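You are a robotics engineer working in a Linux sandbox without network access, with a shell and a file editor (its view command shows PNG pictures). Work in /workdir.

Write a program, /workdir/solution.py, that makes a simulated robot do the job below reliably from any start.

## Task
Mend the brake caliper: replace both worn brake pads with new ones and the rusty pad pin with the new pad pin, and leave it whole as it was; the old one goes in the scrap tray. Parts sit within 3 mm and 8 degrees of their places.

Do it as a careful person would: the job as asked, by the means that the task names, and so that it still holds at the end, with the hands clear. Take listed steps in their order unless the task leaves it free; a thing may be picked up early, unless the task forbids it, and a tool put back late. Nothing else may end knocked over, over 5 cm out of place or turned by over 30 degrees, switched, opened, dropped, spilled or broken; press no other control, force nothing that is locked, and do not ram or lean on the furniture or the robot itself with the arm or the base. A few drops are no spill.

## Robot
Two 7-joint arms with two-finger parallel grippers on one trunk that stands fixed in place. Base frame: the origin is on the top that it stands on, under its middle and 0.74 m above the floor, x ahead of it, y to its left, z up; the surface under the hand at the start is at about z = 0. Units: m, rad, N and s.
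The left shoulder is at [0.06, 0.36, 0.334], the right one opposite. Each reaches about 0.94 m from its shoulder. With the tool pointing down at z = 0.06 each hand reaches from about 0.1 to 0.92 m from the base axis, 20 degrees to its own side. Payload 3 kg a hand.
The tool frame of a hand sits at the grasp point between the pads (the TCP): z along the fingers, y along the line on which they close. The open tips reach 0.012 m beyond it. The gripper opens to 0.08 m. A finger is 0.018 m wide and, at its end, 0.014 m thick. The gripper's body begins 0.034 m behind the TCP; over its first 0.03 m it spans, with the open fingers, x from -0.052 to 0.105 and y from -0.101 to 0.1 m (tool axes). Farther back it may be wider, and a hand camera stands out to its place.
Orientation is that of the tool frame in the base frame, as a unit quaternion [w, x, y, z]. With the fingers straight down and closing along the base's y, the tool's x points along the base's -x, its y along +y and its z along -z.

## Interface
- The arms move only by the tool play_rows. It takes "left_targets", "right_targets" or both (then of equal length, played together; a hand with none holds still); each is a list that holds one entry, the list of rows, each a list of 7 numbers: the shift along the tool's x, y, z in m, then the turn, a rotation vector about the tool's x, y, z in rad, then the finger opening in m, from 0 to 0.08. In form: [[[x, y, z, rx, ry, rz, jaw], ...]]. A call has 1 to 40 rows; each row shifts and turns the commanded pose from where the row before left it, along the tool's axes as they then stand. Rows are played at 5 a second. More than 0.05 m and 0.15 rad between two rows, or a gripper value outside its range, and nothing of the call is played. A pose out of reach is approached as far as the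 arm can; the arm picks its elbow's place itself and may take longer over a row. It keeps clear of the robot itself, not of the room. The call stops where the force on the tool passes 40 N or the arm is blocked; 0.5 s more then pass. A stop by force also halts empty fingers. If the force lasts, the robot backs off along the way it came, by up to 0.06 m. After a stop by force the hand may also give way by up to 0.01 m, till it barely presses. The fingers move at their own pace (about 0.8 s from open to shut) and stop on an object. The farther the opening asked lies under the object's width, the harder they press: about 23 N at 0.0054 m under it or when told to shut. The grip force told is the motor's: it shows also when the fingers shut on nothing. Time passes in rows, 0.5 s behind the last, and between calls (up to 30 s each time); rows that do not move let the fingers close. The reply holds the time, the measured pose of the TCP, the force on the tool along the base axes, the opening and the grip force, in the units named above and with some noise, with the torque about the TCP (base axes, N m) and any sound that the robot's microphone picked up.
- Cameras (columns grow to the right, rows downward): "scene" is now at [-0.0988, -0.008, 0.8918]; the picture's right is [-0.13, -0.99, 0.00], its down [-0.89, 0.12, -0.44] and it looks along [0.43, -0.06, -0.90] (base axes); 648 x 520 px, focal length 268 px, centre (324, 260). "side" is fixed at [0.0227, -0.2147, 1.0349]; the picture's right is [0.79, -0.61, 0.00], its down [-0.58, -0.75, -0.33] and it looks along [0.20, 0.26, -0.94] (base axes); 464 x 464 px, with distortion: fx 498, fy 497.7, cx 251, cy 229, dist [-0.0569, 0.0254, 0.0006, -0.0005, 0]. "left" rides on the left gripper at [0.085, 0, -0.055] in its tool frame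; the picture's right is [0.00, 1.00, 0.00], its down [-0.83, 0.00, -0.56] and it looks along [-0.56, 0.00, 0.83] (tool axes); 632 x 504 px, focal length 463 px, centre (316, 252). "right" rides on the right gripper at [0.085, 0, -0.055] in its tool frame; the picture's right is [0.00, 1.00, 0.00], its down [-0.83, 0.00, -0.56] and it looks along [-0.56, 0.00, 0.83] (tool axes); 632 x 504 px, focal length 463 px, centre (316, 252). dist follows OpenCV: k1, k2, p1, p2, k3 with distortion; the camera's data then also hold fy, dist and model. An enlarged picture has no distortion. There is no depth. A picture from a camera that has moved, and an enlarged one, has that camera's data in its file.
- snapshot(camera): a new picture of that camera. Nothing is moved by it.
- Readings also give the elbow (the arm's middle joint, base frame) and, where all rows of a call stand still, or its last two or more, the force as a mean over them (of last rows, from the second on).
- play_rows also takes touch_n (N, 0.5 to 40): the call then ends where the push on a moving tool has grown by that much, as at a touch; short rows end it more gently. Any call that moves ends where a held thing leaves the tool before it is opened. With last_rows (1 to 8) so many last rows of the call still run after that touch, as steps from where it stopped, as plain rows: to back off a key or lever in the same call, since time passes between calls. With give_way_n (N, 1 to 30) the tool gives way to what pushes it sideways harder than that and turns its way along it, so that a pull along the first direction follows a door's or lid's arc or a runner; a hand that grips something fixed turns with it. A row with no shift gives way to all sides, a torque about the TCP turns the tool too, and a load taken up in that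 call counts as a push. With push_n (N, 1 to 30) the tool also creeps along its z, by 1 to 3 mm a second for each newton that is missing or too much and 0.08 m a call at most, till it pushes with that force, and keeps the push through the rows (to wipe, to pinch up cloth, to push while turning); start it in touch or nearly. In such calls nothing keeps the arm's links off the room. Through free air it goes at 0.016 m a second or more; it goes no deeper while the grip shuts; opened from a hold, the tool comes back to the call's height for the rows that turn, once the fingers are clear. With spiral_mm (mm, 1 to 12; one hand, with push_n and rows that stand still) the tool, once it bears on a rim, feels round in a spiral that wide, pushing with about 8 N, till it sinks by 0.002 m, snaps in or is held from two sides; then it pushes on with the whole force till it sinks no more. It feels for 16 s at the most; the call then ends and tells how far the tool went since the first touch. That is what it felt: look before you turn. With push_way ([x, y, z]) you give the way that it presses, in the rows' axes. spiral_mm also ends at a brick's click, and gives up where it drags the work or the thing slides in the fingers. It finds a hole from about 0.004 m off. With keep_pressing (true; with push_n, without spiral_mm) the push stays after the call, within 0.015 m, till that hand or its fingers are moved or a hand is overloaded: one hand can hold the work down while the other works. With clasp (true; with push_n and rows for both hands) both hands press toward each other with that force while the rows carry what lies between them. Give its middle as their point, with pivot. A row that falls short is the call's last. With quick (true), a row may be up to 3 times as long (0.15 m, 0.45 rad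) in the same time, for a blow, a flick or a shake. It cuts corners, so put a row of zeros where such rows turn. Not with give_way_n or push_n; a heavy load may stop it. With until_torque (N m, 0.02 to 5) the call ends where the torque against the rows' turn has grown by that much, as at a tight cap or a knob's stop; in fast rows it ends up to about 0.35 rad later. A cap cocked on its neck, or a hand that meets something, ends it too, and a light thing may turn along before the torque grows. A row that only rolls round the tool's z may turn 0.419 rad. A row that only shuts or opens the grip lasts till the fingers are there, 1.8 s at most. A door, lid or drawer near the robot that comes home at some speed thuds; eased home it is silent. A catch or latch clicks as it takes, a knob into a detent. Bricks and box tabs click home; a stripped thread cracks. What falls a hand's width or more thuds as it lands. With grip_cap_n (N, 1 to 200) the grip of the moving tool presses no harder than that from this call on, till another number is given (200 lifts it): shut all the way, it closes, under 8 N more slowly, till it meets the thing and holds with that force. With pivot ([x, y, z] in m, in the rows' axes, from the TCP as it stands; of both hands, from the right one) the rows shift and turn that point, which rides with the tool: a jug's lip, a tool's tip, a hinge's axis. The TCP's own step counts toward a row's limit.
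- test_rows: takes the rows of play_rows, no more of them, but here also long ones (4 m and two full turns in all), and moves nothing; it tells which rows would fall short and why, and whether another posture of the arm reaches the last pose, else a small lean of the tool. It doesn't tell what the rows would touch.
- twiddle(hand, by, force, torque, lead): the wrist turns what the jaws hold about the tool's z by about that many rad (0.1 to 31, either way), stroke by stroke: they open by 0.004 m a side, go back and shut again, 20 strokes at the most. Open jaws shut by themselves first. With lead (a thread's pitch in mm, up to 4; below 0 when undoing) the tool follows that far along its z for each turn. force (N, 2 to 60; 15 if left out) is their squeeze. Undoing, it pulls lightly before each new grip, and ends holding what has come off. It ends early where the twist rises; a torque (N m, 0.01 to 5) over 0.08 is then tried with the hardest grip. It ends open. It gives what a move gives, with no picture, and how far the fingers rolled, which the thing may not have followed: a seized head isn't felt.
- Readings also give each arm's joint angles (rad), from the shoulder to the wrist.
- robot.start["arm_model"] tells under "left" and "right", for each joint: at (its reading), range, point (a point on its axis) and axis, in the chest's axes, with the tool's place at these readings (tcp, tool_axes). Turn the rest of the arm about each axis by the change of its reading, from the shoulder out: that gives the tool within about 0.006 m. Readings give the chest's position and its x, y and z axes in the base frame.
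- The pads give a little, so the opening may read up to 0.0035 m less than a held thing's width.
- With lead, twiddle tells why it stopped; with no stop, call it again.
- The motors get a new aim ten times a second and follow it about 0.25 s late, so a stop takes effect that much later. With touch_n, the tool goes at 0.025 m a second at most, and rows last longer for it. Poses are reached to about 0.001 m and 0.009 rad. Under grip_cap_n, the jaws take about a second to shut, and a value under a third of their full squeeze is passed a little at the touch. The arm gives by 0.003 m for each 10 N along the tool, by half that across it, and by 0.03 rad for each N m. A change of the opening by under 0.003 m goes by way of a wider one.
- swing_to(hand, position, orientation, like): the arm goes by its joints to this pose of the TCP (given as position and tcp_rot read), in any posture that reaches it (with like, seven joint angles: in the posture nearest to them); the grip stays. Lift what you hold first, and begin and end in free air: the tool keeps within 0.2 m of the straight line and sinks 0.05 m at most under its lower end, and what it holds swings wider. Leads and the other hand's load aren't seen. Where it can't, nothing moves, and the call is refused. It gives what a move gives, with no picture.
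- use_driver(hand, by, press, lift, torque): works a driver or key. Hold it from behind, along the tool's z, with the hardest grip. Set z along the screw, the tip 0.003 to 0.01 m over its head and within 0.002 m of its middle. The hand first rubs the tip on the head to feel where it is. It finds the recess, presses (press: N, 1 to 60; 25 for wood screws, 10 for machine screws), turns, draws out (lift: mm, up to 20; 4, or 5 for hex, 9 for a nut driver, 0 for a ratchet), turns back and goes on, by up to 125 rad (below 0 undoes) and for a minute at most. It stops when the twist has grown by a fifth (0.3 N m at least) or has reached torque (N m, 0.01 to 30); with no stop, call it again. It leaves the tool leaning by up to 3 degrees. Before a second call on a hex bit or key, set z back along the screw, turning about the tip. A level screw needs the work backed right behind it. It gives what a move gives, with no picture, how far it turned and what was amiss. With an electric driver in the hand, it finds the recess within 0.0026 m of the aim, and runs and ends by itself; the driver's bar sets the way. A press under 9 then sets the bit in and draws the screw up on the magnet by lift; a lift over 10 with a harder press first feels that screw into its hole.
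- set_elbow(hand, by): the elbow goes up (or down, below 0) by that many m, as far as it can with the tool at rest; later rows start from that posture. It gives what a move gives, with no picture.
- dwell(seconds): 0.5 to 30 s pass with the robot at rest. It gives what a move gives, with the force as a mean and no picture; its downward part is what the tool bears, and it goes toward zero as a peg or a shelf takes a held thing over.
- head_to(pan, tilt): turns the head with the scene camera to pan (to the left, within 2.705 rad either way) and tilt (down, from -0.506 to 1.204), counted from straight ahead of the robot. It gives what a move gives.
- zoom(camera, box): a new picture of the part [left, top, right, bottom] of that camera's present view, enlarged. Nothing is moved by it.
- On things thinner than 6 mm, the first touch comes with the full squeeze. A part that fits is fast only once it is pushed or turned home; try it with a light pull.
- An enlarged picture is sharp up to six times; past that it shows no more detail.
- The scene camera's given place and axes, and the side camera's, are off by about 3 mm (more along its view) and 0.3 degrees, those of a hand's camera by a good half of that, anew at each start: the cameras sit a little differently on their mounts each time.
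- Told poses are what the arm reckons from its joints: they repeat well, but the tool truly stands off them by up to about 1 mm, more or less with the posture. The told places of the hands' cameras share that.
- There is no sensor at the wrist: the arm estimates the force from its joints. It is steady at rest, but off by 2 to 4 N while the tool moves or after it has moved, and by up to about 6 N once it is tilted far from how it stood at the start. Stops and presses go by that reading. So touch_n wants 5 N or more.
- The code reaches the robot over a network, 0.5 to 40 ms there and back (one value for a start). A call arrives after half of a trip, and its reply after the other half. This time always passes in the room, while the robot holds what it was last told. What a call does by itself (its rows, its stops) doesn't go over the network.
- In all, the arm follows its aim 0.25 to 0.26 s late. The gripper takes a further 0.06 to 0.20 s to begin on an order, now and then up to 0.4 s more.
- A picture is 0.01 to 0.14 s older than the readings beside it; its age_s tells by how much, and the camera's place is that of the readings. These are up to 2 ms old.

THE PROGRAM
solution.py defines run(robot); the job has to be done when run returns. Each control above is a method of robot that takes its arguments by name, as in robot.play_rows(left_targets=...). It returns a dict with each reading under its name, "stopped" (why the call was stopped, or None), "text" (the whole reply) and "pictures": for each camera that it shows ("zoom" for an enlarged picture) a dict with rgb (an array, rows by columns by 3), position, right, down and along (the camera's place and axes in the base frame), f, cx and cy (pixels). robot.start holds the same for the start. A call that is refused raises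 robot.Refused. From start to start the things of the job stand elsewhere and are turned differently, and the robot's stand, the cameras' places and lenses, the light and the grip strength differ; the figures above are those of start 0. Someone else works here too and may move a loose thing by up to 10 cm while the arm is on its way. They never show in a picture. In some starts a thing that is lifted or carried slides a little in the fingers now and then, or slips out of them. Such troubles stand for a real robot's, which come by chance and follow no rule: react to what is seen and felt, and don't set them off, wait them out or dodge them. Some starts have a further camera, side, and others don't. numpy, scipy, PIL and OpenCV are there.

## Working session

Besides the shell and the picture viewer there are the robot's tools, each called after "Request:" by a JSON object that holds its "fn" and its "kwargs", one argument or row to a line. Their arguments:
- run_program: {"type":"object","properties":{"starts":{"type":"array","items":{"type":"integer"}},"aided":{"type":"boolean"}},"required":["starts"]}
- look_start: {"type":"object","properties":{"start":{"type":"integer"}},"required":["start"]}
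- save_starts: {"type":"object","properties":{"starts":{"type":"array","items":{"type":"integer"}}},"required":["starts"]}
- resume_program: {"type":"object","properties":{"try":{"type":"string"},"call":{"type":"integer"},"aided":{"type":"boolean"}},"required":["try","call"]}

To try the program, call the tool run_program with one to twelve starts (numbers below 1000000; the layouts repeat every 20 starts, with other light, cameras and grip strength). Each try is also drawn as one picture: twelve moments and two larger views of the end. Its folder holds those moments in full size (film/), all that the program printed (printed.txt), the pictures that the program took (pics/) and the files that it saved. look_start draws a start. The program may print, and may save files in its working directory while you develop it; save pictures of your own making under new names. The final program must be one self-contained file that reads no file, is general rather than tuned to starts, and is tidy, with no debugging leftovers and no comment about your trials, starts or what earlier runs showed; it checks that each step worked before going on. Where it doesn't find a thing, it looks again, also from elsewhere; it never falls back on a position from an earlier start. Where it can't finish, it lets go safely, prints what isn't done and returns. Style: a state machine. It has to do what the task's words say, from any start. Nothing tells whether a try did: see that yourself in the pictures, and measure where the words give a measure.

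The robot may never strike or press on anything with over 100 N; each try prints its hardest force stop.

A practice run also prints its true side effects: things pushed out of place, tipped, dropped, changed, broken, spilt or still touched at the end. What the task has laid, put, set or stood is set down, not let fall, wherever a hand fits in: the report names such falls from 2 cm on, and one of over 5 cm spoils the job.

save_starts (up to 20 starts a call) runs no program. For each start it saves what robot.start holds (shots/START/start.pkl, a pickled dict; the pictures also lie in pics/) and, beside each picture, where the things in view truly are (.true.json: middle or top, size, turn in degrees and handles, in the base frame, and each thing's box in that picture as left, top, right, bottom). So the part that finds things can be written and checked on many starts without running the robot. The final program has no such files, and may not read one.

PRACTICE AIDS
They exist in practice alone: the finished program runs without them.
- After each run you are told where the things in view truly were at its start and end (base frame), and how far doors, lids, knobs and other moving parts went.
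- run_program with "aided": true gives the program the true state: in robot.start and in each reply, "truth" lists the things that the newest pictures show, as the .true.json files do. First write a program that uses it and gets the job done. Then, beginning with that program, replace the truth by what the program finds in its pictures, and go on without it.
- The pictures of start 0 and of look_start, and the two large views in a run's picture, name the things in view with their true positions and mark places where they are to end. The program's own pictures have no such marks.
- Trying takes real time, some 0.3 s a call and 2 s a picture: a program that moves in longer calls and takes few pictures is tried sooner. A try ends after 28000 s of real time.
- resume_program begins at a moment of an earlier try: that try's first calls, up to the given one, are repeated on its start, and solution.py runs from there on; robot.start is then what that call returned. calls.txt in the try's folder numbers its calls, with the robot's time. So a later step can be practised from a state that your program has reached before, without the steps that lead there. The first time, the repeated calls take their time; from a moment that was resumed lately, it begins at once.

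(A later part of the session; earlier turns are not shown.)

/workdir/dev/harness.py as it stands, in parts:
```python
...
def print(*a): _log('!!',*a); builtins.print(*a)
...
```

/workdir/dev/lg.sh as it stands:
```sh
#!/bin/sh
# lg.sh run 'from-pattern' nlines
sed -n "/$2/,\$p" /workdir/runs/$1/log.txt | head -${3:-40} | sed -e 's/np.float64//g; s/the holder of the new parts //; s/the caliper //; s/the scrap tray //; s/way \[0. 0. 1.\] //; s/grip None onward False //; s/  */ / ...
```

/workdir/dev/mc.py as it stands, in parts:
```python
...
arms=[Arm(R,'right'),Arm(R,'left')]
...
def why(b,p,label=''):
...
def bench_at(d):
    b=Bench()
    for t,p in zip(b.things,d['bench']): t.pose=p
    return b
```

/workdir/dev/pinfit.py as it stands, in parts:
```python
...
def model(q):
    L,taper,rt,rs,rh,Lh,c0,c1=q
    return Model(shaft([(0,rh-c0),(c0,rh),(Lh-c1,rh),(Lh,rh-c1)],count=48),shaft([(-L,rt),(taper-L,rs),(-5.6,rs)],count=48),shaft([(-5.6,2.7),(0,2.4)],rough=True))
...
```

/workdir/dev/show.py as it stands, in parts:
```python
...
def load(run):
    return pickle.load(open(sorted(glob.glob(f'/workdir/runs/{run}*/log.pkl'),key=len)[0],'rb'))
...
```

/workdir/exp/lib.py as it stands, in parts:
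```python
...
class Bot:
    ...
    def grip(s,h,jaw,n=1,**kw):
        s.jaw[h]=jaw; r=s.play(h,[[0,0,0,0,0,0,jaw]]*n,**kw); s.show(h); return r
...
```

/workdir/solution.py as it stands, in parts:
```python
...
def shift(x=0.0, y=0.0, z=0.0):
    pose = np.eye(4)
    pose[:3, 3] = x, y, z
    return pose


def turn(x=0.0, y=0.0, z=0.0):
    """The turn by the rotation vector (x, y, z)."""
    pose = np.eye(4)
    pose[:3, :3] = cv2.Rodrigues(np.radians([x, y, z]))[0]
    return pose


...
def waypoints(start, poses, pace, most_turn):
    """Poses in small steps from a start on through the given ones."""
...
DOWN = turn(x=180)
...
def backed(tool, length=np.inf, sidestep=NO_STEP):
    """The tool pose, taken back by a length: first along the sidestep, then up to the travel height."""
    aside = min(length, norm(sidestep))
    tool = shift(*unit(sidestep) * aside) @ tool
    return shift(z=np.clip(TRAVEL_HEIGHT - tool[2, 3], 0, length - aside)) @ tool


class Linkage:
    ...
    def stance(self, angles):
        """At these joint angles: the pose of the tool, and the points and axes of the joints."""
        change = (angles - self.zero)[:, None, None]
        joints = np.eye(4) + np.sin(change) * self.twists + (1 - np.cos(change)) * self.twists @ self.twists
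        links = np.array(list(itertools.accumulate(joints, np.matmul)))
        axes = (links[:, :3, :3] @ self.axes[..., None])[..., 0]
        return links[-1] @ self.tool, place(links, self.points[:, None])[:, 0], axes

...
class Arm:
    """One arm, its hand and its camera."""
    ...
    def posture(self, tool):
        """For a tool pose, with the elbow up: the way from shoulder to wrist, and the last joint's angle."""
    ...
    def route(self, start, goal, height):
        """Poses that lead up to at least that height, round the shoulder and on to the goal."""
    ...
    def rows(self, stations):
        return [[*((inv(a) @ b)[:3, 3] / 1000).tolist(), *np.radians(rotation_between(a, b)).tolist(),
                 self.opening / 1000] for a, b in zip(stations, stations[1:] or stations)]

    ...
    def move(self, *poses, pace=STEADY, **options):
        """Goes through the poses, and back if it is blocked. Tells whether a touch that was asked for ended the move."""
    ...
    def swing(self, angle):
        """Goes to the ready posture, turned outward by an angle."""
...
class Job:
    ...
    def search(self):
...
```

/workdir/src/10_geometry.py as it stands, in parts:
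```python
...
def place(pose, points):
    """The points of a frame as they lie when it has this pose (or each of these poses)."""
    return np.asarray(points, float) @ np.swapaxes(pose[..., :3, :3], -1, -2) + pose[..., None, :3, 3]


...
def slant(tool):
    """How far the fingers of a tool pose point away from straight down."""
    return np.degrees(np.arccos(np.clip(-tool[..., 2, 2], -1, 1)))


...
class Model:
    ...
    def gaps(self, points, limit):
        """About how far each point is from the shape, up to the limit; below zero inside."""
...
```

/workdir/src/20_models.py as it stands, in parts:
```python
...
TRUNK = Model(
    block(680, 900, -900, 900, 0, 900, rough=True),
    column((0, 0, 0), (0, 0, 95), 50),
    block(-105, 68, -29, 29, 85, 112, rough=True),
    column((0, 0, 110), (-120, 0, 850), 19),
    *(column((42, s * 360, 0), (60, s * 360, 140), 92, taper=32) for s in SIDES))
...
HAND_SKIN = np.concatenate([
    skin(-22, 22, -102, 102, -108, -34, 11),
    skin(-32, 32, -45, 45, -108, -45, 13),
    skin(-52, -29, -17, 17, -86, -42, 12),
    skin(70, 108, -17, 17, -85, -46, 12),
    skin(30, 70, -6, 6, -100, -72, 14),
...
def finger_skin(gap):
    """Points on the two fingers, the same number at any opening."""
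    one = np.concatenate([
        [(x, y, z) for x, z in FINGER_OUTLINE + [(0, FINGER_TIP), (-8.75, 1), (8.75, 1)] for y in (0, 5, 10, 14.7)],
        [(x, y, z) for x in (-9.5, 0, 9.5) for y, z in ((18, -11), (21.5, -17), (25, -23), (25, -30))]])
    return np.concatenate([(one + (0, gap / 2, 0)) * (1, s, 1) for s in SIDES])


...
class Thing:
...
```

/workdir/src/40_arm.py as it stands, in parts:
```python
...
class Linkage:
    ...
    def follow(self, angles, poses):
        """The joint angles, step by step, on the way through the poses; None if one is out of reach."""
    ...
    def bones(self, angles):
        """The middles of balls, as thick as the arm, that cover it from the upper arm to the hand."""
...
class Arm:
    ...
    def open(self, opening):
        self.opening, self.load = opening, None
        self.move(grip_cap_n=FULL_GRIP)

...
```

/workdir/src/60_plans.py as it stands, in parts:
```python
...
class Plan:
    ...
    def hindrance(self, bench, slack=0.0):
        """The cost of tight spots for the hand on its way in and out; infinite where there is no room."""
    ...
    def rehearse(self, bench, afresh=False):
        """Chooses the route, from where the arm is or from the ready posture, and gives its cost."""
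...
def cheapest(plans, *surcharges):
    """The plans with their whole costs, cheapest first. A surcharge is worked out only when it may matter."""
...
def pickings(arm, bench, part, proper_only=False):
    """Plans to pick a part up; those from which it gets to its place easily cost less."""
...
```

```bash
cd /workdir && dev/lg.sh 022_start10 '330s call 280' 200 170 | grep  'hunt_part\|find_part\|confirm the\|^\[' | head -32; echo;  dev/lg.sh 022_start9 'APPROACH the second worn' 70 170 | grep -v 'hunt_fixture\|G p\|step 0 tests 1\|touch_n.: 30' | head -24
```

```text
[330s call 280] SEARCH the second new pad
 hunt_part the second new pad PAD True w 0.36 m 0.36 v 1.00 pic [90] d [0.7 -0.1 0. -0.1 0.6 -1.5] at [279.3 -39.3 192.6] cpu 2.3
 hunt_part the second new pad PAD True w 0.47 m 0.47 v 0.99 pic [93] d [0.5 0.2 -0.6 6.2 -0.8 -0.2] at [308.2 112.1 54. ] cpu 9.3
 find_part the second new pad true [[283, -46, 168], [199, -247, 9]] PAD False w 0.33 m 0.35 v 0.74 pic [93, 97] d [4.8 -1.2 -22.8 -6.4 -0.2 -0. ] at [304. 119.2 32.1] cp
 hunt_part the second new pad PAD True w 0.49 m 0.55 v 0.50 pic [102] d [-1.5 0.8 -0.1 -0.9 1.6 5.5] at [286.7 -38.1 181.6] cpu 2.1
 hunt_part the second new pad PAD True w 0.55 m 0.55 v 0.99 pic [105] d [0. -0.3 0.4 -0.5 -0.1 -0.4] at [214.4 97.6 54.6] cpu 8.2
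 find_part the second new pad true [[283, -46, 168], [199, -247, 9]] PAD False w 0.25 m 0.25 v 0.99 pic [105, 106] d [-0. -0.3 3.1 -0.4 -0.1 0.1] at [213.7 97.6 57.7] cpu
 hunt_part the second new pad PAD True w 0.39 m 0.40 v 0.75 pic [108] d [0.5 -1.3 1.1 2.1 1. -7. ] at [240.1 138.4 8.5] cpu 1.8
 hunt_part the second new pad PAD True w 0.47 m 0.47 v 1.00 pic [116] d [-0.2 -0.1 1.1 0.7 0.1 -0.2] at [317.5 148.5 37.2] cpu 8.0
 find_part the second new pad true [[283, -46, 168], [199, -247, 9]] PAD False w 0.25 m 0.25 v 1.00 pic [116, 117] d [3. 4.9 1.8 -0.7 0.2 -1.1] at [321.2 148.8 32.4] cpu 
 hunt_part the second new pad PAD True w 0.37 m 0.37 v 0.92 pic [119] d [-0.1 0.6 0.5 1.1 1. -0.3] at [326. -204.8 59.8] cpu 1.8
 hunt_part the second new pad PAD True w 0.49 m 0.49 v 0.95 pic [127] d [1.4 -0.2 1.1 1.2 -0.1 0. ] at [202.2 103.7 36.3] cpu 7.9
 find_part the second new pad true [[283, -46, 168], [199, -247, 9]] PAD False w 0.27 m 0.27 v 0.96 pic [127, 128] d [-0. -2.9 -5.6 -5.5 -0. 0. ] at [205. 100.7 41. ] cpu
 hunt_part the second new pad PAD True w 0.67 m 0.67 v 0.94 pic [130] d [-1.2 0.2 -0.2 -0.1 -0.3 0.2] at [212.4 -245.1 11.8] cpu 2.6
 find_part the second new pad true [[283, -46, 168], [199, -247, 9]] PAD True w 0.57 m 0.57 v 1.00 pic [130, 134] d [4.1 -0.5 1.2 0.1 1.7 0. ] at [212.9 -244.6 16. ] cpu 
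[432s call 381] APPROACH the second new pad
[447s call 388] APPROACH the second new pad
[470s call 396] APPROACH the second new pad
[492s call 404] APPROACH the second new pad
[514s call 412] APPROACH the second new pad
[536s call 420] APPROACH the second new pad
[558s call 428] APPROACH the second new pad
[578s call 436] APPROACH the second new pad
[601s call 444] APPROACH the second new pad
[623s call 452] APPROACH the second new pad
[644s call 460] APPROACH the second new pad
[666s call 468] APPROACH the second new pad
[689s call 476] GIVE_UP the second new pad
[689s call 476] LEAVE the second new pad

[190s call 152] APPROACH the second worn pad
 plan right cost 0.0+0.0 at [286.8 65.8 197.2] head -105 slant 0 roll -32 strain 0.0 route 1.0 step 0 grip (22.0, (0.0), True) onward False tests 1 cpu 1.9
 confirm CALIPER True w 0.56 m 0.57 v 0.89 pic [33] d [-0. -0.4 -0. -0. -0. -0. ] at [284.4 58.7 181.7]
 confirm the second worn pad PAD True w 0.59 m 0.61 v 0.75 pic [34] d [0.2 0. 0.1 0.1 -0.9 0.1] at [286.9 68.1 181.8]
[209s call 161] GRASP the second worn pad
 r 213.1 {'touch_n': 12.0} p [286.7 66.7 197.2] F [0.2 1. 3.6] gap 33.7 0.0 []
[214s call 164] DRAW_OUT the second worn pad
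 see_load [-1.2 0. -15.5 0.2 0.2 179.9] PAD True w 0.49 m 0.49 v 1.00 pic [35] d [0.1 -0. -0.1 0. -0.1 -0.3] at [286.8 68.3 284.6]
[218s call 168] SCRAP the second worn pad
 see_load [-1. 0. -15.4 -0.1 -0.1 179.8] PAD True w 0.51 m 0.51 v 1.00 pic [38] d [-0.2 -0. 0.1 -0.2 0.2 -0.1] at [205.1 182.6 307.5]
 no plan; tests 0 cpu 4.5
[224s call 175] SET_ASIDE the second worn pad
 r 269.9 {'touch_n': 12.0} p [321.9 175. 59.7] F [0.7 0. 3.8] gap 21.7 22.2 []
 r 271.1 {'grip_cap_n': 6.0} p [321.9 175.3 59.6] F [0.8 0.4 4. ] gap 21.9 6.6 []
[278s call 185] SEARCH the second worn pad
 hunt_part the second worn pad PAD True w 0.65 m 0.65 v 1.00 pic [44] d [-2. 0.2 0. -0.1 0.8 -2.1] at [339.7 185.7 7.3] cpu 2.2
 find_part the second worn pad true [[154, 227, 9], [330, 180, 5]] PAD False w 0.39 m 0.39 v 1.00 pic [44, 48] d [1.5 -0.2 0.2 0.3 6. 0.5] at [339.9 185.9 8.7] cpu 2.5
 hunt_part the second worn pad PAD True w 0.55 m 0.55 v 1.00 pic [50] d [-2. -0.3 0.2 0.2 -3.1 -0.8] at [342. 188.1 8.2] cpu 1.9
 find_part the second worn pad true [[154, 227, 9], [330, 180, 5]] PAD False w 0.33 m 0.33 v 1.00 pic [50, 53] d [-0.1 0.1 -0.5 0. 1.6 1.8] at [341.6 187.8 8. ] cpu 2.2
 hunt_part the second worn pad PAD True w 0.60 m 0.60 v 1.00 pic [55] d [-0.3 -0.1 0.1 -0.1 -0.7 -0.4] at [340.8 187.5 7.1] cpu 2.0
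 find_part the second worn pad true [[154, 227, 9], [330, 180, 5]] PAD True w 0.49 m 0.49 v 1.00 pic [55, 59] d [-1.3 0.4 -0. -0.2 -1. -0.2] at [341. 187.2 5.8] cpu 2.3
[323s call 238] APPROACH the second worn pad
 plan right cost 1.8+0.0 at [351. 193. 13.9] head -150 slant 16 roll -71 strain 0.0 route 0.3 step 0 grip (22.0, (0.75), True) onward False tests 1 cpu 2.2
 confirm the second worn pad PAD True w 0.69 m 0.69 v 1.00 pic [60] d [1.2 0.8 -0.3 0.2 -0.8 0.2] at [341.1 186.3 8. ]
```

```bash
cd /workdir && dev/lg.sh 022_start10 '432s call 381' 9 200; cat > dev/t7.py <<'EOF'
exec(open('/workdir/dev/mc.py').read())
P,F=load('022_start10'); b=bench_at(P[134]); part=b.parts[4]
f=[f for f in F if f[1]==[130,134]]; part.pose=max(f,key=lambda x:x[6])[3]; print(part.pose)
for n,(c,p) in enumerate(cheapest([p for a in arms for p in pickings(a,b,part)],lambda p:p.hindrance(b))):
    if n<12: why(b,p,f'{c:.1f} w{p.width} r{p.rehearse(b):.1f}')
print(n)
EOF
python3 dev/t7.py; python3 dev/show.py 022_start10 129r 130 134 76
```

```text
[432s call 381] APPROACH the second new pad
 x left hand would fall short: row 20, 21, 22, 23, 24, 25, 26, 27 (row 20: the arm would meet the other arm; short by 0.018 m and 0.0 rad; no clear posture reaches the last 
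 x right hand would fall short: row 26, 27 (row 26: the arm would meet the robot's body; short by 0.026 m and 0.0 rad; another posture of the arm reaches the last pose)
 no plan; tests 2 cpu 4.6
!! APPROACH, the second new pad: no hand has room for it
[447s call 388] APPROACH the second new pad
 x left hand would fall short: row 20, 21, 22, 23, 24, 25, 26, 27 (row 20: the arm would meet the other arm; short by 0.019 m and 0.0 rad; no clear posture reaches the last 
 x right hand would fall short: row 26 (row 26: the arm would meet the robot's body; short by 0.021 m and 0.0 rad; another posture of the arm reaches the last pose)
 no plan; tests 2 cpu 5.5
[[  -0.18    0.08    0.98  212.92]
 [  -0.01   -1.      0.08 -244.57]
 [   0.98    0.      0.18   16.01]
 [   0.      0.      0.      1.  ]]
17.9 w22.0 rinf r c17.9 h0.0 slant 10 z [ 0.18  0.01 -0.98] roll -13 F 0 holder o@0.120 [ 224. -230.   13.] H 20 robot@0.0 [ 174. -145.  126.] B None
18.4 w22.0 rinf r c18.4 h0.0 slant 10 z [ 0.18  0.01 -0.98] roll -13 F 0 holder o@0.120 [ 224. -230.   13.] H 20 robot@0.0 [ 174. -145.  126.] B None
18.7 w22.0 rinf r c18.7 h0.0 slant 10 z [ 0.18  0.01 -0.98] roll 167 F 0 holder o@0.48 [ 224. -230.   13.] H 20 robot@0.0 [ 233. -345.  135.] B None
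18.7 w22.0 rinf r c18.7 h0.0 slant 10 z [ 0.18  0.01 -0.98] roll -12 F 2 holder o@0.120 [ 222. -230.   14.] H 20 robot@0.0 [ 172. -145.  128.] B None
19.2 w22.0 rinf r c19.2 h0.0 slant 10 z [ 0.18  0.01 -0.98] roll 167 F 0 holder o@0.48 [ 224. -230.   13.] H 20 robot@0.0 [ 233. -345.  135.] B None
19.2 w22.0 rinf r c19.2 h0.0 slant 10 z [ 0.18  0.01 -0.98] roll -12 F 2 holder o@0.120 [ 222. -230.   14.] H 20 robot@0.0 [ 172. -145.  128.] B None
19.4 w34.7 r1.3 l c17.7 h1.7 slant 10 z [ 0.18  0.01 -0.98] roll 52 F 1 table@0.75 [ 150. -224.    1.] H 20 robot@0.0 [  65. -257.  106.] B ('83 neigh@18.11 [ 138. -229.  541.]', array([1.92, 0.98, 2.12, 1.02, 2.  , 1.12, 1.56]))
19.4 w22.0 rinf r c19.4 h0.0 slant 10 z [ 0.18  0.01 -0.98] roll -12 F 3 second n@0.108 [ 213. -231.   15.] H 20 robot@0.0 [ 171. -145.  129.] B None
19.6 w22.0 rinf r c19.6 h0.0 slant 10 z [ 0.18  0.01 -0.98] roll 168 F 2 holder o@0.48 [ 222. -230.   14.] H 20 robot@0.0 [ 231. -345.  136.] B None
19.9 w34.7 r2.2 l c18.2 h1.7 slant 10 z [ 0.18  0.01 -0.98] roll 52 F 1 table@0.75 [ 150. -224.    1.] H 20 robot@0.0 [  65. -257.  106.] B ('76 neigh@22.11 [ 108. -231.  340.]', array([1.92, 0.98, 2.09, 1.01, 1.99, 1.12, 1.54]))
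19.9 w22.0 rinf r c19.6 h0.3 slant 5 z [-0.08 -0.01 -1.  ] roll -61 F 0 holder o@0.44 [ 225. -230.   13.] H 20 robot@0.0 [ 261. -343.  131.] B None
19.9 w22.0 rinf r c19.9 h0.0 slant 10 z [ 0.18  0.01 -0.98] roll -12 F 3 second n@0.108 [ 213. -231.   15.] H 20 robot@0.0 [ 171. -145.  129.] B None
46
```

View /workdir/dev/out.png

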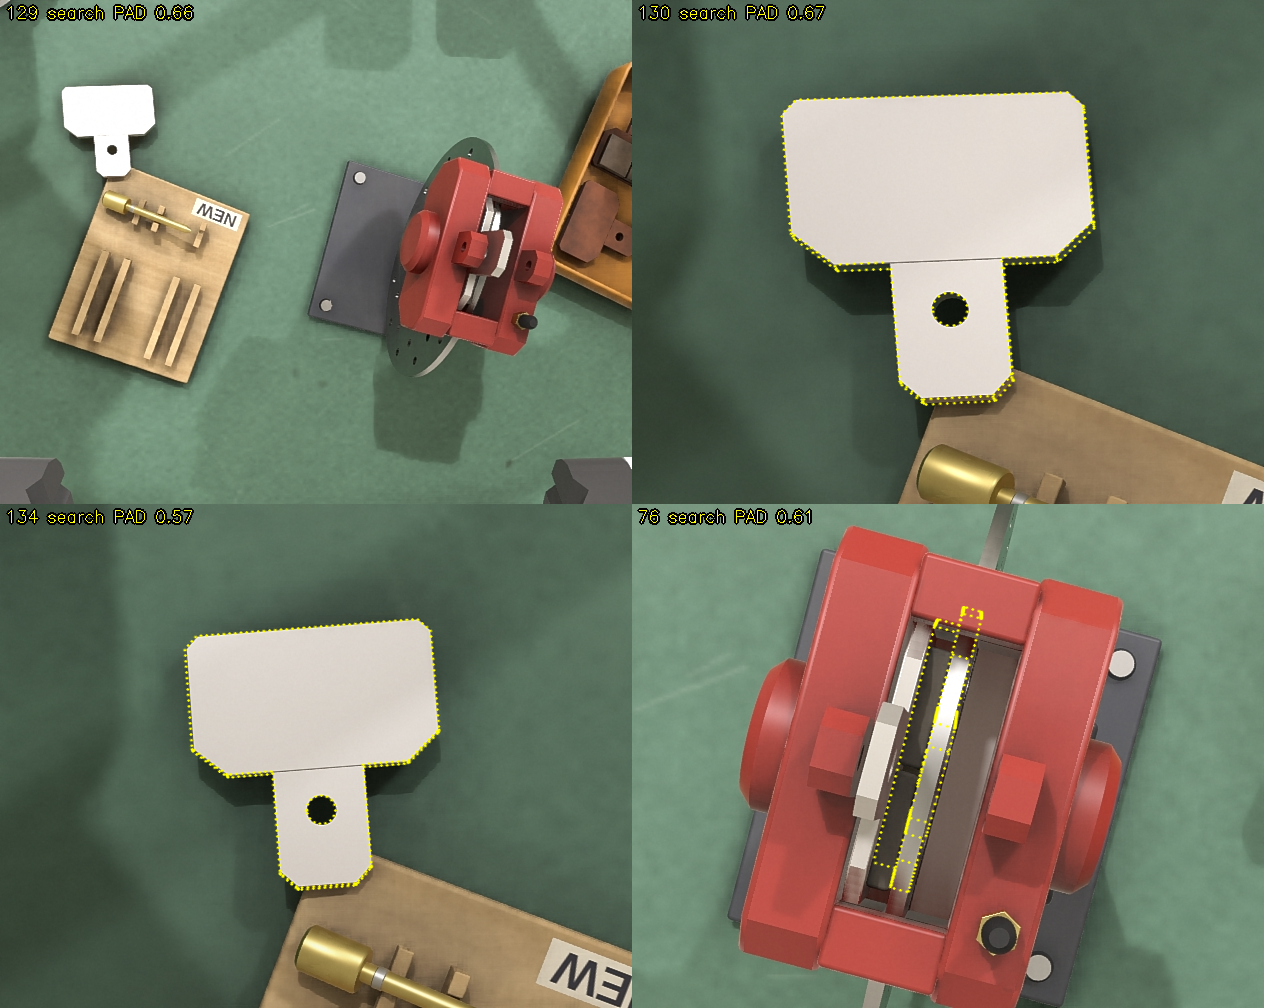

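```bash
cd /workdir && cat > dev/t7.py <<'EOF'
exec(open('/workdir/dev/mc.py').read())
P,F=load('022_start10'); b=bench_at(P[134]); part=b.parts[4]
f=[f for f in F if f[1]==[130,134]]; part.pose=max(f,key=lambda x:x[6])[3]
pl=[p for p in pickings(arms[1],b,part) if not p.onward]
print(len(pl), sum(p.cost<np.inf for p in pl))
from collections import Counter
print(Counter((p.width,round(slant(p.tools[0]))) for p in pl))
for p in pl:
    if p.tools[0][0,2]<-0.3 and norm(p.sidestep)>50 and p.grip.cost in (0,4): why(b,p,f'w{p.width} r{p.rehearse(b):.1f}')
EOF
python3 dev/t7.py
```

```text
193 193
Counter({(34.7, 18): 24, (22.0, 20): 18, (22.0, 10): 18, (22.0, 25): 18, (60.0, 20): 12, (63.5, 18): 12, (60.0, 10): 12, (34.7, 10): 12, (60.0, 25): 12, (22.0, 50): 9, (22.0, 35): 9, (22.0, 40): 9, (22.0, 5): 6, (60.0, 35): 6, (63.5, 10): 6, (60.0, 40): 6, (60.0, 5): 4})
w22.0 r4.5 l c16.3 hinf slant 50 z [-0.76 -0.06 -0.65] roll 90 F -3 holder o@0.28 [ 227. -229.    9.] H -5 holder o@0.687 [ 292. -221.    8.] B ('59 robot@8.11 [621.  58. 712.]', array([2.1 , 0.72, 2.41, 1.05, 2.35, 1.12, 1.05]))
w22.0 r2.1 l c15.3 hinf slant 35 z [-0.57 -0.05 -0.82] roll 95 F -3 holder o@0.32 [ 228. -229.   10.] H 2 holder o@0.677 [ 294. -244.   27.] B ('77 caliper@23.3 [ 332. -162.  234.]', array([2.08, 0.84, 2.38, 1.05, 2.53, 1.12, 0.99]))
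w22.0 r1.6 l c14.3 hinf slant 20 z [-0.33 -0.03 -0.94] roll 104 F -2 holder o@0.40 [ 227. -229.   10.] H 14 new pin@0.95 [ 257. -225.   48.] B ('81 caliper@25.3 [ 292. -155.  242.]', array([2.03, 0.91, 2.34, 1.05, 2.73, 1.12, 0.86]))
w60.0 r2.0 l c19.3 hinf slant 35 z [-0.57 -0.05 -0.82] roll 96 F 3 second n@2.72 [ 191. -279.   14.] H -0 new pin@0.696 [ 244. -236.   28.] B ('78 caliper@27.3 [ 328. -161.  241.]', array([2.04, 0.85, 2.35, 1.05, 2.5 , 1.12, 0.96]))
w60.0 r1.5 l c18.3 h6.0 slant 20 z [-0.33 -0.03 -0.94] roll 106 F 3 second n@2.120 [ 196. -279.   11.] H 7 new pin@0.682 [ 249. -236.   40.] B ('81 caliper@27.3 [ 288. -154.  249.]', array([1.99, 0.92, 2.3 , 1.05, 2.72, 1.12, 0.8 ]))
w60.0 r1.5 l c18.3 hinf slant 20 z [-0.33 -0.03 -0.94] roll -74 F 3 second n@2.48 [ 196. -279.   11.] H 0 holder o@0.798 [ 303. -243.   25.] B ('81 caliper@27.3 [ 288. -154.  249.]', array([1.99, 0.91, 2.3 , 1.05, 2.61, 1.12, 1.7 ]))
```

```bash
cd /workdir && grep -B5 -A14 "met something" runs/022_start9/log.txt | grep -v 'hunt_fixture\|grip None' | sed 's/  */ /g' | cut -c1-170; echo; grep -B6 -A14 "did not close" runs/022_start1/log.txt | grep -v 'hunt_fixture\|grip None' | sed 's/  */ /g'| cut -c1-170
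```

```text
[323s call 238] APPROACH the second worn pad
 plan right cost 1.8+0.0 at [351. 193. 13.9] head -150 slant 16 roll -71 strain 0.0 route 0.3 step 0 grip (22.0, np.float64(0.75), True) onward False tests 1 cpu 2.2
 confirm the second worn pad PAD -> True w 0.69 m 0.69 v 1.00 pic [60] d [ 1.2 0.8 -0.3 0.2 -0.8 0.2] at [341.1 186.3 8. ] cpu 0.0
[334s call 243] GRASP the second worn pad
 r 338.5 {'touch_n': 12.0} p [351.4 193.4 23.6] F [1.4 0.5 0.8] gap 33.9 0.0 ['TOUCH']
!! GRASP, the second worn pad: the fingers met something on their way to it
[338s call 245] SEARCH the second worn pad
 hunt_part the second worn pad PAD -> True w 0.61 m 0.61 v 1.00 pic [66] d [-1.3 0.1 0.1 -0.2 -1.5 0. ] at [402.1 192.9 8.5] cpu 1.8
 find_part the second worn pad true [[154, 227, 9], [392, 187, 5]] PAD -> False w 0.27 m 0.27 v 1.00 pic [66, 70] d [-8.4 -0.6 1.5 0.4 -0.9 -0.4] at [402.9 194.2 0.1] cpu
 hunt_part the second worn pad PAD -> True w 0.59 m 0.59 v 1.00 pic [72] d [-2.1 0.1 -0.2 -0. -1.6 -1.2] at [403.7 194.6 8.4] cpu 1.7
 find_part the second worn pad true [[154, 227, 9], [392, 187, 5]] PAD -> False w 0.44 m 0.44 v 1.00 pic [72, 75] d [-2.7 -0.1 -0.3 0.2 -2.3 -1.9] at [403.5 194.6 5.8] cp

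 plan right cost 12.8+0.0 at [ 386.1 -241.4 13.2] head 179 slant 1 roll -66 strain 0.0 route 1.0 step 0 grip (22.0, np.float64(0.0), True) onward False tests 1 cpu 0.6
 confirm the second new pad PAD -> True w 0.75 m 0.75 v 1.00 pic [210] d [ 0.8 -1. -0.6 -0. 0.7 0.2] at [ 374.5 -240.2 7.7] cpu 0.0
[949s call 757] GRASP the second new pad
 r 953.2 {'touch_n': 12.0} p [ 385. -240.3 12.8] F [-0.2 -0.1 1.4] gap 34.2 0.1 []
 r 954.3 {'grip_cap_n': 200.0} p [ 385. -240.3 12.8] F [-1.1 0.1 1.3] gap 0.0 27.7 []
 r 955.5 {'grip_cap_n': 200.0} p [ 385. -240.3 12.8] F [-1.4 0. 1.5] gap 34.0 0.1 []
!! GRASP, the second new pad: the fingers did not close on it as they should
[956s call 761] SEARCH the second new pad
 hunt_part the second new pad PAD -> True w 0.60 m 0.60 v 1.00 pic [216] d [-2.9 0.4 -0.4 0. 0.3 -0.2] at [ 312.1 -317.9 7.6] cpu 2.1
 find_part the second new pad true [[287, -84, 168], [298, -317, 5]] PAD -> True w 0.46 m 0.46 v 1.00 pic [216, 220] d [ 5.4 -0.8 0.8 -0.1 3.4 1.7] at [ 312.7 -316.8 13. 
[980s call 788] APPROACH the second new pad
 plan right cost 14.1+0.0 at [ 326.1 -316.9 17.2] head 179 slant 25 roll -50 strain 0.0 route 0.4 step 0 grip (22.0, np.float64(0.0), True) onward False tests 1 cpu 2.9
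 confirm the second new pad PAD -> True w 0.74 m 0.74 v 1.00 pic [221] d [-3.2 0.5 -1.7 -0.4 -6.2 1.1] at [ 311.3 -317.4 7.9] cpu 0.0
!! APPROACH, the second new pad: it does not lie as it seemed to
[992s call 793] APPROACH the second new pad
```

```bash
cd /workdir && cat src/*.py > solution.py && cat >> solution.py <<'EOF'
import re,pickle
def run(robot):
    np.set_printoptions(precision=2,suppress=True,linewidth=200)
    a=Arm(robot,'left'); r=Arm(robot,'right'); out=[]
    r.swing(70); print('r',r.angles); r.swing(135); print('r',r.angles)
    for goal in (shift(380,0,300)@turn(z=20)@DOWN@turn(y=-55),shift(313.2,131.7,300)@turn(z=-161)@DOWN):
        try: a.move(*a.route(a.aim,goal,300),pace=45); a.move(*a.route(a.aim,shift(300,-100,300)@turn(z=90)@DOWN,300),pace=45)
        except Trouble as e: print(e)
        print('drift',a.angles)
        for ang in (0,45,0):
            try: a.swing(ang)
            except Trouble as e: print(e)
            print(ang,a.angles,a.readings['t'])
    rng=np.random.default_rng(1)
    for n in range(260):
        yaw=rng.uniform(0,360); z=rng.choice([15,15,60,120,200,300]); d=np.radians(rng.uniform(-5,80)); tilt=rng.choice([0,0,20,35]); td=rng.uniform(0,6.28)
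        base=np.array([60,-360.]) if n<170 else np.array([0,0.]); d=d if n<170 else np.radians(rng.uniform(-70,70))
        u=np.array([np.cos(d),np.sin(d)]); R=turn(tilt*np.cos(td),tilt*np.sin(td))@turn(z=yaw)@DOWN
        far=shift(*(base+300*u),z)@R; near=shift(*(base+70*u),z)@R
        if abs(a.posture(far)[1])>130: continue
        st=[a.aim]+a.route(a.aim,backed(far),300)[1:-1]+waypoints(far,[near],10,8)
        t=robot.test_rows(left_targets=[a.rows(st)])['text']
        m=re.search(r'\(row (\d+): ([^;]*);',t)
        out.append((n,a.angles,st,m and int(m[1]),m and m[2]))
    pickle.dump(out,open('col.pkl','wb'))
EOF
```

```text
(no output)
```

Request:
{"fn": "resume_program", "kwargs": {
  "try": "022_start5",
  "call": 1
}}

```text
start 5: the program ran to its end; ended at 51 s after 206 calls; force stops 0; side effects: none; picture: runs/026_start5/film.png
truly, at the start (base frame, m): new brake pad middle [0.351, -0.189, 0.044], turned -100.0 degrees; new brake pad middle [0.359, -0.14, 0.044], turned -100.0 degrees; new pad pin middle [0.293, -0.155, 0.027], turned 26.0 degrees; worn brake pad middle [0.233, 0.003, 0.168], turned -105.0 degrees; worn brake pad middle [0.237, 0.017, 0.168], turned 75.0 degrees; rusty pad pin middle [0.233, 0.004, 0.181], turned -105.0 degrees; scrap tray top [0.296, 0.157, 0.004], turned -101.0 degrees; brake leaflet middle [0.565, -0.014, 0.133], turned -85.0 degrees
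truly, at the end (base frame, m): new brake pad middle [0.351, -0.189, 0.044], turned -100.0 degrees; new brake pad middle [0.359, -0.14, 0.044], turned -100.0 degrees; new pad pin middle [0.293, -0.155, 0.027], turned 26.0 degrees; worn brake pad middle [0.233, 0.003, 0.168], turned -105.0 degrees; worn brake pad middle [0.237, 0.017, 0.168], turned 75.0 degrees; rusty pad pin middle [0.233, 0.004, 0.181], turned -105.0 degrees; scrap tray top [0.296, 0.157, 0.004], turned -101.0 degrees
r [-0.6  -0.01 -0.61  1.15 -0.01  2.    0.  ]
r [-2.07 -0.01 -0.28  1.15  0.    2.    0.  ]
drift [ 0.73 -0.05  0.35  2.21  0.01  0.98 -0.48]
0 [ 0.16 -0.02 -0.15  1.15 -0.01  2.    0.01] 23.4
45 [-0.25 -0.02 -0.53  1.15 -0.    2.    0.01] 27.3
0 [ 0.13 -0.02 -0.13  1.16  0.    2.    0.  ] 29.0
drift [ 0.68 -0.05  0.41  2.21  0.03  0.98 -0.51]
0 [ 0.11 -0.01 -0.11  1.14 -0.    2.01  0.  ] 42.0
45 [-0.28 -0.02 -0.49  1.16 -0.01  2.    0.01] 46.4
0 [ 0.09 -0.01 -0.09  1.14 -0.    2.01  0.  ] 47.9
```

```bash
cd /workdir && cat src/*.py > solution.py && cat >> solution.py <<'EOF'
import re,pickle
def run(robot):
    np.set_printoptions(precision=2,suppress=True,linewidth=200)
    a=Arm(robot,'left'); r=Arm(robot,'right'); out=[]
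    def sw(a,q):
        pose=a.linkage.stance(np.array(q))[0]
        try:
            a.readings=robot.swing_to(hand=a.side,like=list(q),position=(pose[:3,3]/1000).tolist(),orientation=np.roll(Rotation.from_matrix(pose[:3, :3]).as_quat(), 1).tolist())
            print(a.side[0],np.array(q),a.angles,pose[:3,3].round(),round(slant(pose)),a.readings['t'])
        except robot.Refused as e: print(e)
        a.aim=a.tool
    for j2,j4 in ((-0.3,1.45),(-0.6,1.75),(0.3,0.85)):
        for j1 in (0,-1.2,-2.36,-2.36,0):
            sw(r,[j1,j2,0,j4,0,3.14-j2-j4,0])
EOF
```

```text
(no output)
```

Request:
{"fn": "resume_program", "kwargs": {
  "try": "022_start5",
  "call": 1
}}

```text
start 5: the program ran to its end; ended at 41 s after 15 calls; force stops 0; side effects: none; picture: runs/027_start5/film.png
truly, at the start (base frame, m): new brake pad middle [0.351, -0.189, 0.044], turned -100.0 degrees; new brake pad middle [0.359, -0.14, 0.044], turned -100.0 degrees; new pad pin middle [0.293, -0.155, 0.027], turned 26.0 degrees; worn brake pad middle [0.233, 0.003, 0.168], turned -105.0 degrees; worn brake pad middle [0.237, 0.017, 0.168], turned 75.0 degrees; rusty pad pin middle [0.233, 0.004, 0.181], turned -105.0 degrees; scrap tray top [0.296, 0.157, 0.004], turned -101.0 degrees; brake leaflet middle [0.565, -0.014, 0.133], turned -85.0 degrees
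truly, at the end (base frame, m): new brake pad middle [0.351, -0.189, 0.044], turned -100.0 degrees; new brake pad middle [0.359, -0.14, 0.044], turned -100.0 degrees; new pad pin middle [0.293, -0.155, 0.027], turned 26.0 degrees; worn brake pad middle [0.233, 0.003, 0.168], turned -105.0 degrees; worn brake pad middle [0.237, 0.017, 0.168], turned 75.0 degrees; rusty pad pin middle [0.233, 0.004, 0.181], turned -105.0 degrees; scrap tray top [0.296, 0.157, 0.004], turned -101.0 degrees; brake leaflet middle [0.565, -0.014, 0.133], turned -85.0 degrees
r [ 0.   -0.3   0.    1.45  0.    1.99  0.  ] [ 0.   -0.3  -0.    1.45  0.    1.99  0.  ] [ 451. -360.  686.] 0 3.0
r [-1.2  -0.3   0.    1.45  0.    1.99  0.  ] [-1.23 -0.3   0.02  1.45  0.01  1.99 -0.01] [ 202. -724.  686.] 0 5.7
r [-2.36 -0.3   0.    1.45  0.    1.99  0.  ] [-2.27 -0.3  -0.07  1.45 -0.02  1.99  0.02] [-217. -635.  686.] 0 8.1
r [-2.36 -0.3   0.    1.45  0.    1.99  0.  ] [-2.27 -0.3  -0.07  1.45 -0.02  1.99  0.02] [-217. -635.  686.] 0 8.8
r [ 0.   -0.3   0.    1.45  0.    1.99  0.  ] [-0.   -0.3   0.01  1.45 -0.    1.99  0.  ] [ 451. -360.  686.] 0 13.4
r [ 0.   -0.6   0.    1.75  0.    1.99  0.  ] [-0.   -0.6   0.    1.75  0.    1.99  0.  ] [ 355. -360.  667.] 0 15.3
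r [-1.2  -0.6   0.    1.75  0.    1.99  0.  ] [-1.21 -0.6   0.01  1.75  0.01  1.99  0.  ] [ 167. -635.  667.] 0 18.0
r [-2.36 -0.6   0.    1.75  0.    1.99  0.  ] [-2.27 -0.6  -0.05  1.75 -0.03  1.99  0.04] [-149. -568.  667.] 0 20.5
r [-2.36 -0.6   0.    1.75  0.    1.99  0.  ] [-2.27 -0.6  -0.05  1.75 -0.03  1.99  0.04] [-149. -568.  667.] 0 21.2
r [ 0.   -0.6   0.    1.75  0.    1.99  0.  ] [ 0.   -0.6   0.    1.75 -0.    1.99 -0.  ] [ 355. -360.  667.] 0 26.3
r [0.   0.3  0.   0.85 0.   1.99 0.  ] [ 0.    0.3   0.    0.85 -0.    1.99 -0.  ] [ 637. -360.  637.] 0 28.5
r [-1.2   0.3   0.    0.85  0.    1.99  0.  ] [-1.16  0.29 -0.06  0.86  0.02  1.98 -0.01] [ 269. -898.  637.] 0 31.9
r [-2.36  0.3   0.    0.85  0.    1.99  0.  ] [-2.31  0.3  -0.07  0.85  0.02  1.99 -0.02] [-350. -767.  637.] 0 35.2
r [-2.36  0.3   0.    0.85  0.    1.99  0.  ] [-2.31  0.3  -0.07  0.85  0.02  1.99 -0.02] [-350. -767.  637.] 0 35.9
r [0.   0.3  0.   0.85 0.   1.99 0.  ] [-0.04  0.3   0.05  0.85 -0.02  1.99  0.01] [ 637. -360.  637.] 0 41.1
```

```bash
cd /workdir && cat > dev/t7.py <<'EOF'
exec(open('/workdir/dev/mc.py').read())
D=pickle.load(open('runs/026_start5/col.pkl','rb')); a=arms[1]; a.neighbour.pose=shift(60,-360)@turn(z=-118.6)
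rows=[]
for n,q,st,row,why_ in D:
    if not row or row<8: continue
    T=st[row]; h=a.linkage.follow(q,st[:row+1])
    if h is None: continue
    res=[]
    for nm,pts,r in (('F',place(T,finger_skin(80)),0),('H',place(T,HAND_SKIN),0),('B',np.array(a.linkage.bones(h[-1])),55)):
        for t in (a.neighbour,Thing('trunk',TRUNK,np.eye(4))):
            g=t.model.gaps(place(inv(t.pose),pts),200)-r; i=g.argmin(); res.append((g[i],nm,t.name[:5],pts[i].round(),place(inv(T),pts[i:i+1])[0].round()))
    rows.append((why_[-9:],)+min(res,key=lambda x:x[0]))
from collections import defaultdict
G=defaultdict(list)
for r in rows: G[(r[0],r[2],r[3],'z>200' if r[4][2]>200 else 'low')].append(round(r[1]))
for k in sorted(G): print(k,sorted(G[k]))
for r in sorted(rows,key=lambda r:-r[1])[:8]: print(*r)
EOF
python3 dev/t7.py
```

```text
("ot's body", 'B', 'the o', 'z>200') [-26, -22, -14, -13, -13, -7, -6, -6, -5, -5, -4, 0, 8, 145]
("ot's body", 'B', 'trunk', 'z>200') [-49, -38, -28, -27, -27, -27, -24, -23, 15, 19]
("ot's body", 'F', 'trunk', 'low') [16, 29]
("ot's body", 'H', 'the o', 'low') [-12, -4, -4, 0, 3, 5, 9, 11, 12, 12, 17, 19, 20, 22]
("ot's body", 'H', 'the o', 'z>200') [-18, -1, 8, 9]
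("ot's body", 'H', 'trunk', 'low') [-27, -26, -25, -20, -18, -13, -13, -13, -13, -13, -13, -12, -10, -9, -8, 11, 11, 14, 15, 17, 18, 18, 20, 20, 21, 27, 27, 32]
("ot's body", 'H', 'trunk', 'z>200') [-12]
('other arm', 'B', 'the o', 'z>200') [-27, -26, -25, -24, -24, -21, -21, -19, -17, -16, -10, -9, -7, -3, -3, -1, 0, 2]
('other arm', 'H', 'the o', 'z>200') [-44, -41, -36, -33, -31, -31, -28, -27, -27, -25, -25, -24, -24, -24, -23, -21, -14, -13, -11, -10, -10, -10, -9, -9, -9, -8, -7, -7, -6, -5, -4, -3, -3, -2, -1, 0, 2, 2, 4, 4, 6]
ot's body 145.0 B the o [-245.  304.  393.] [ 277. -334.   33.]
ot's body 32.11483649437481 H trunk [ 129. -292.   94.] [ -22. -102.  -34.]
ot's body 28.694780546978848 F trunk [  80. -252.   23.] [ -7. -40.  10.]
ot's body 26.880388222355023 H trunk [ 142. -306.   57.] [-52. -17. -42.]
ot's body 26.625244779020363 H trunk [ 105. -268.   49.] [  11. -102.  -34.]
ot's body 21.54481197181488 H the o [  70. -275.  141.] [108. -17. -46.]
ot's body 20.850868753680032 H trunk [  82. -277.  106.] [ -22. -102.  -34.]
ot's body 20.13720817682352 H trunk [ 117. -290.   49.] [  22. -102.  -34.]
```

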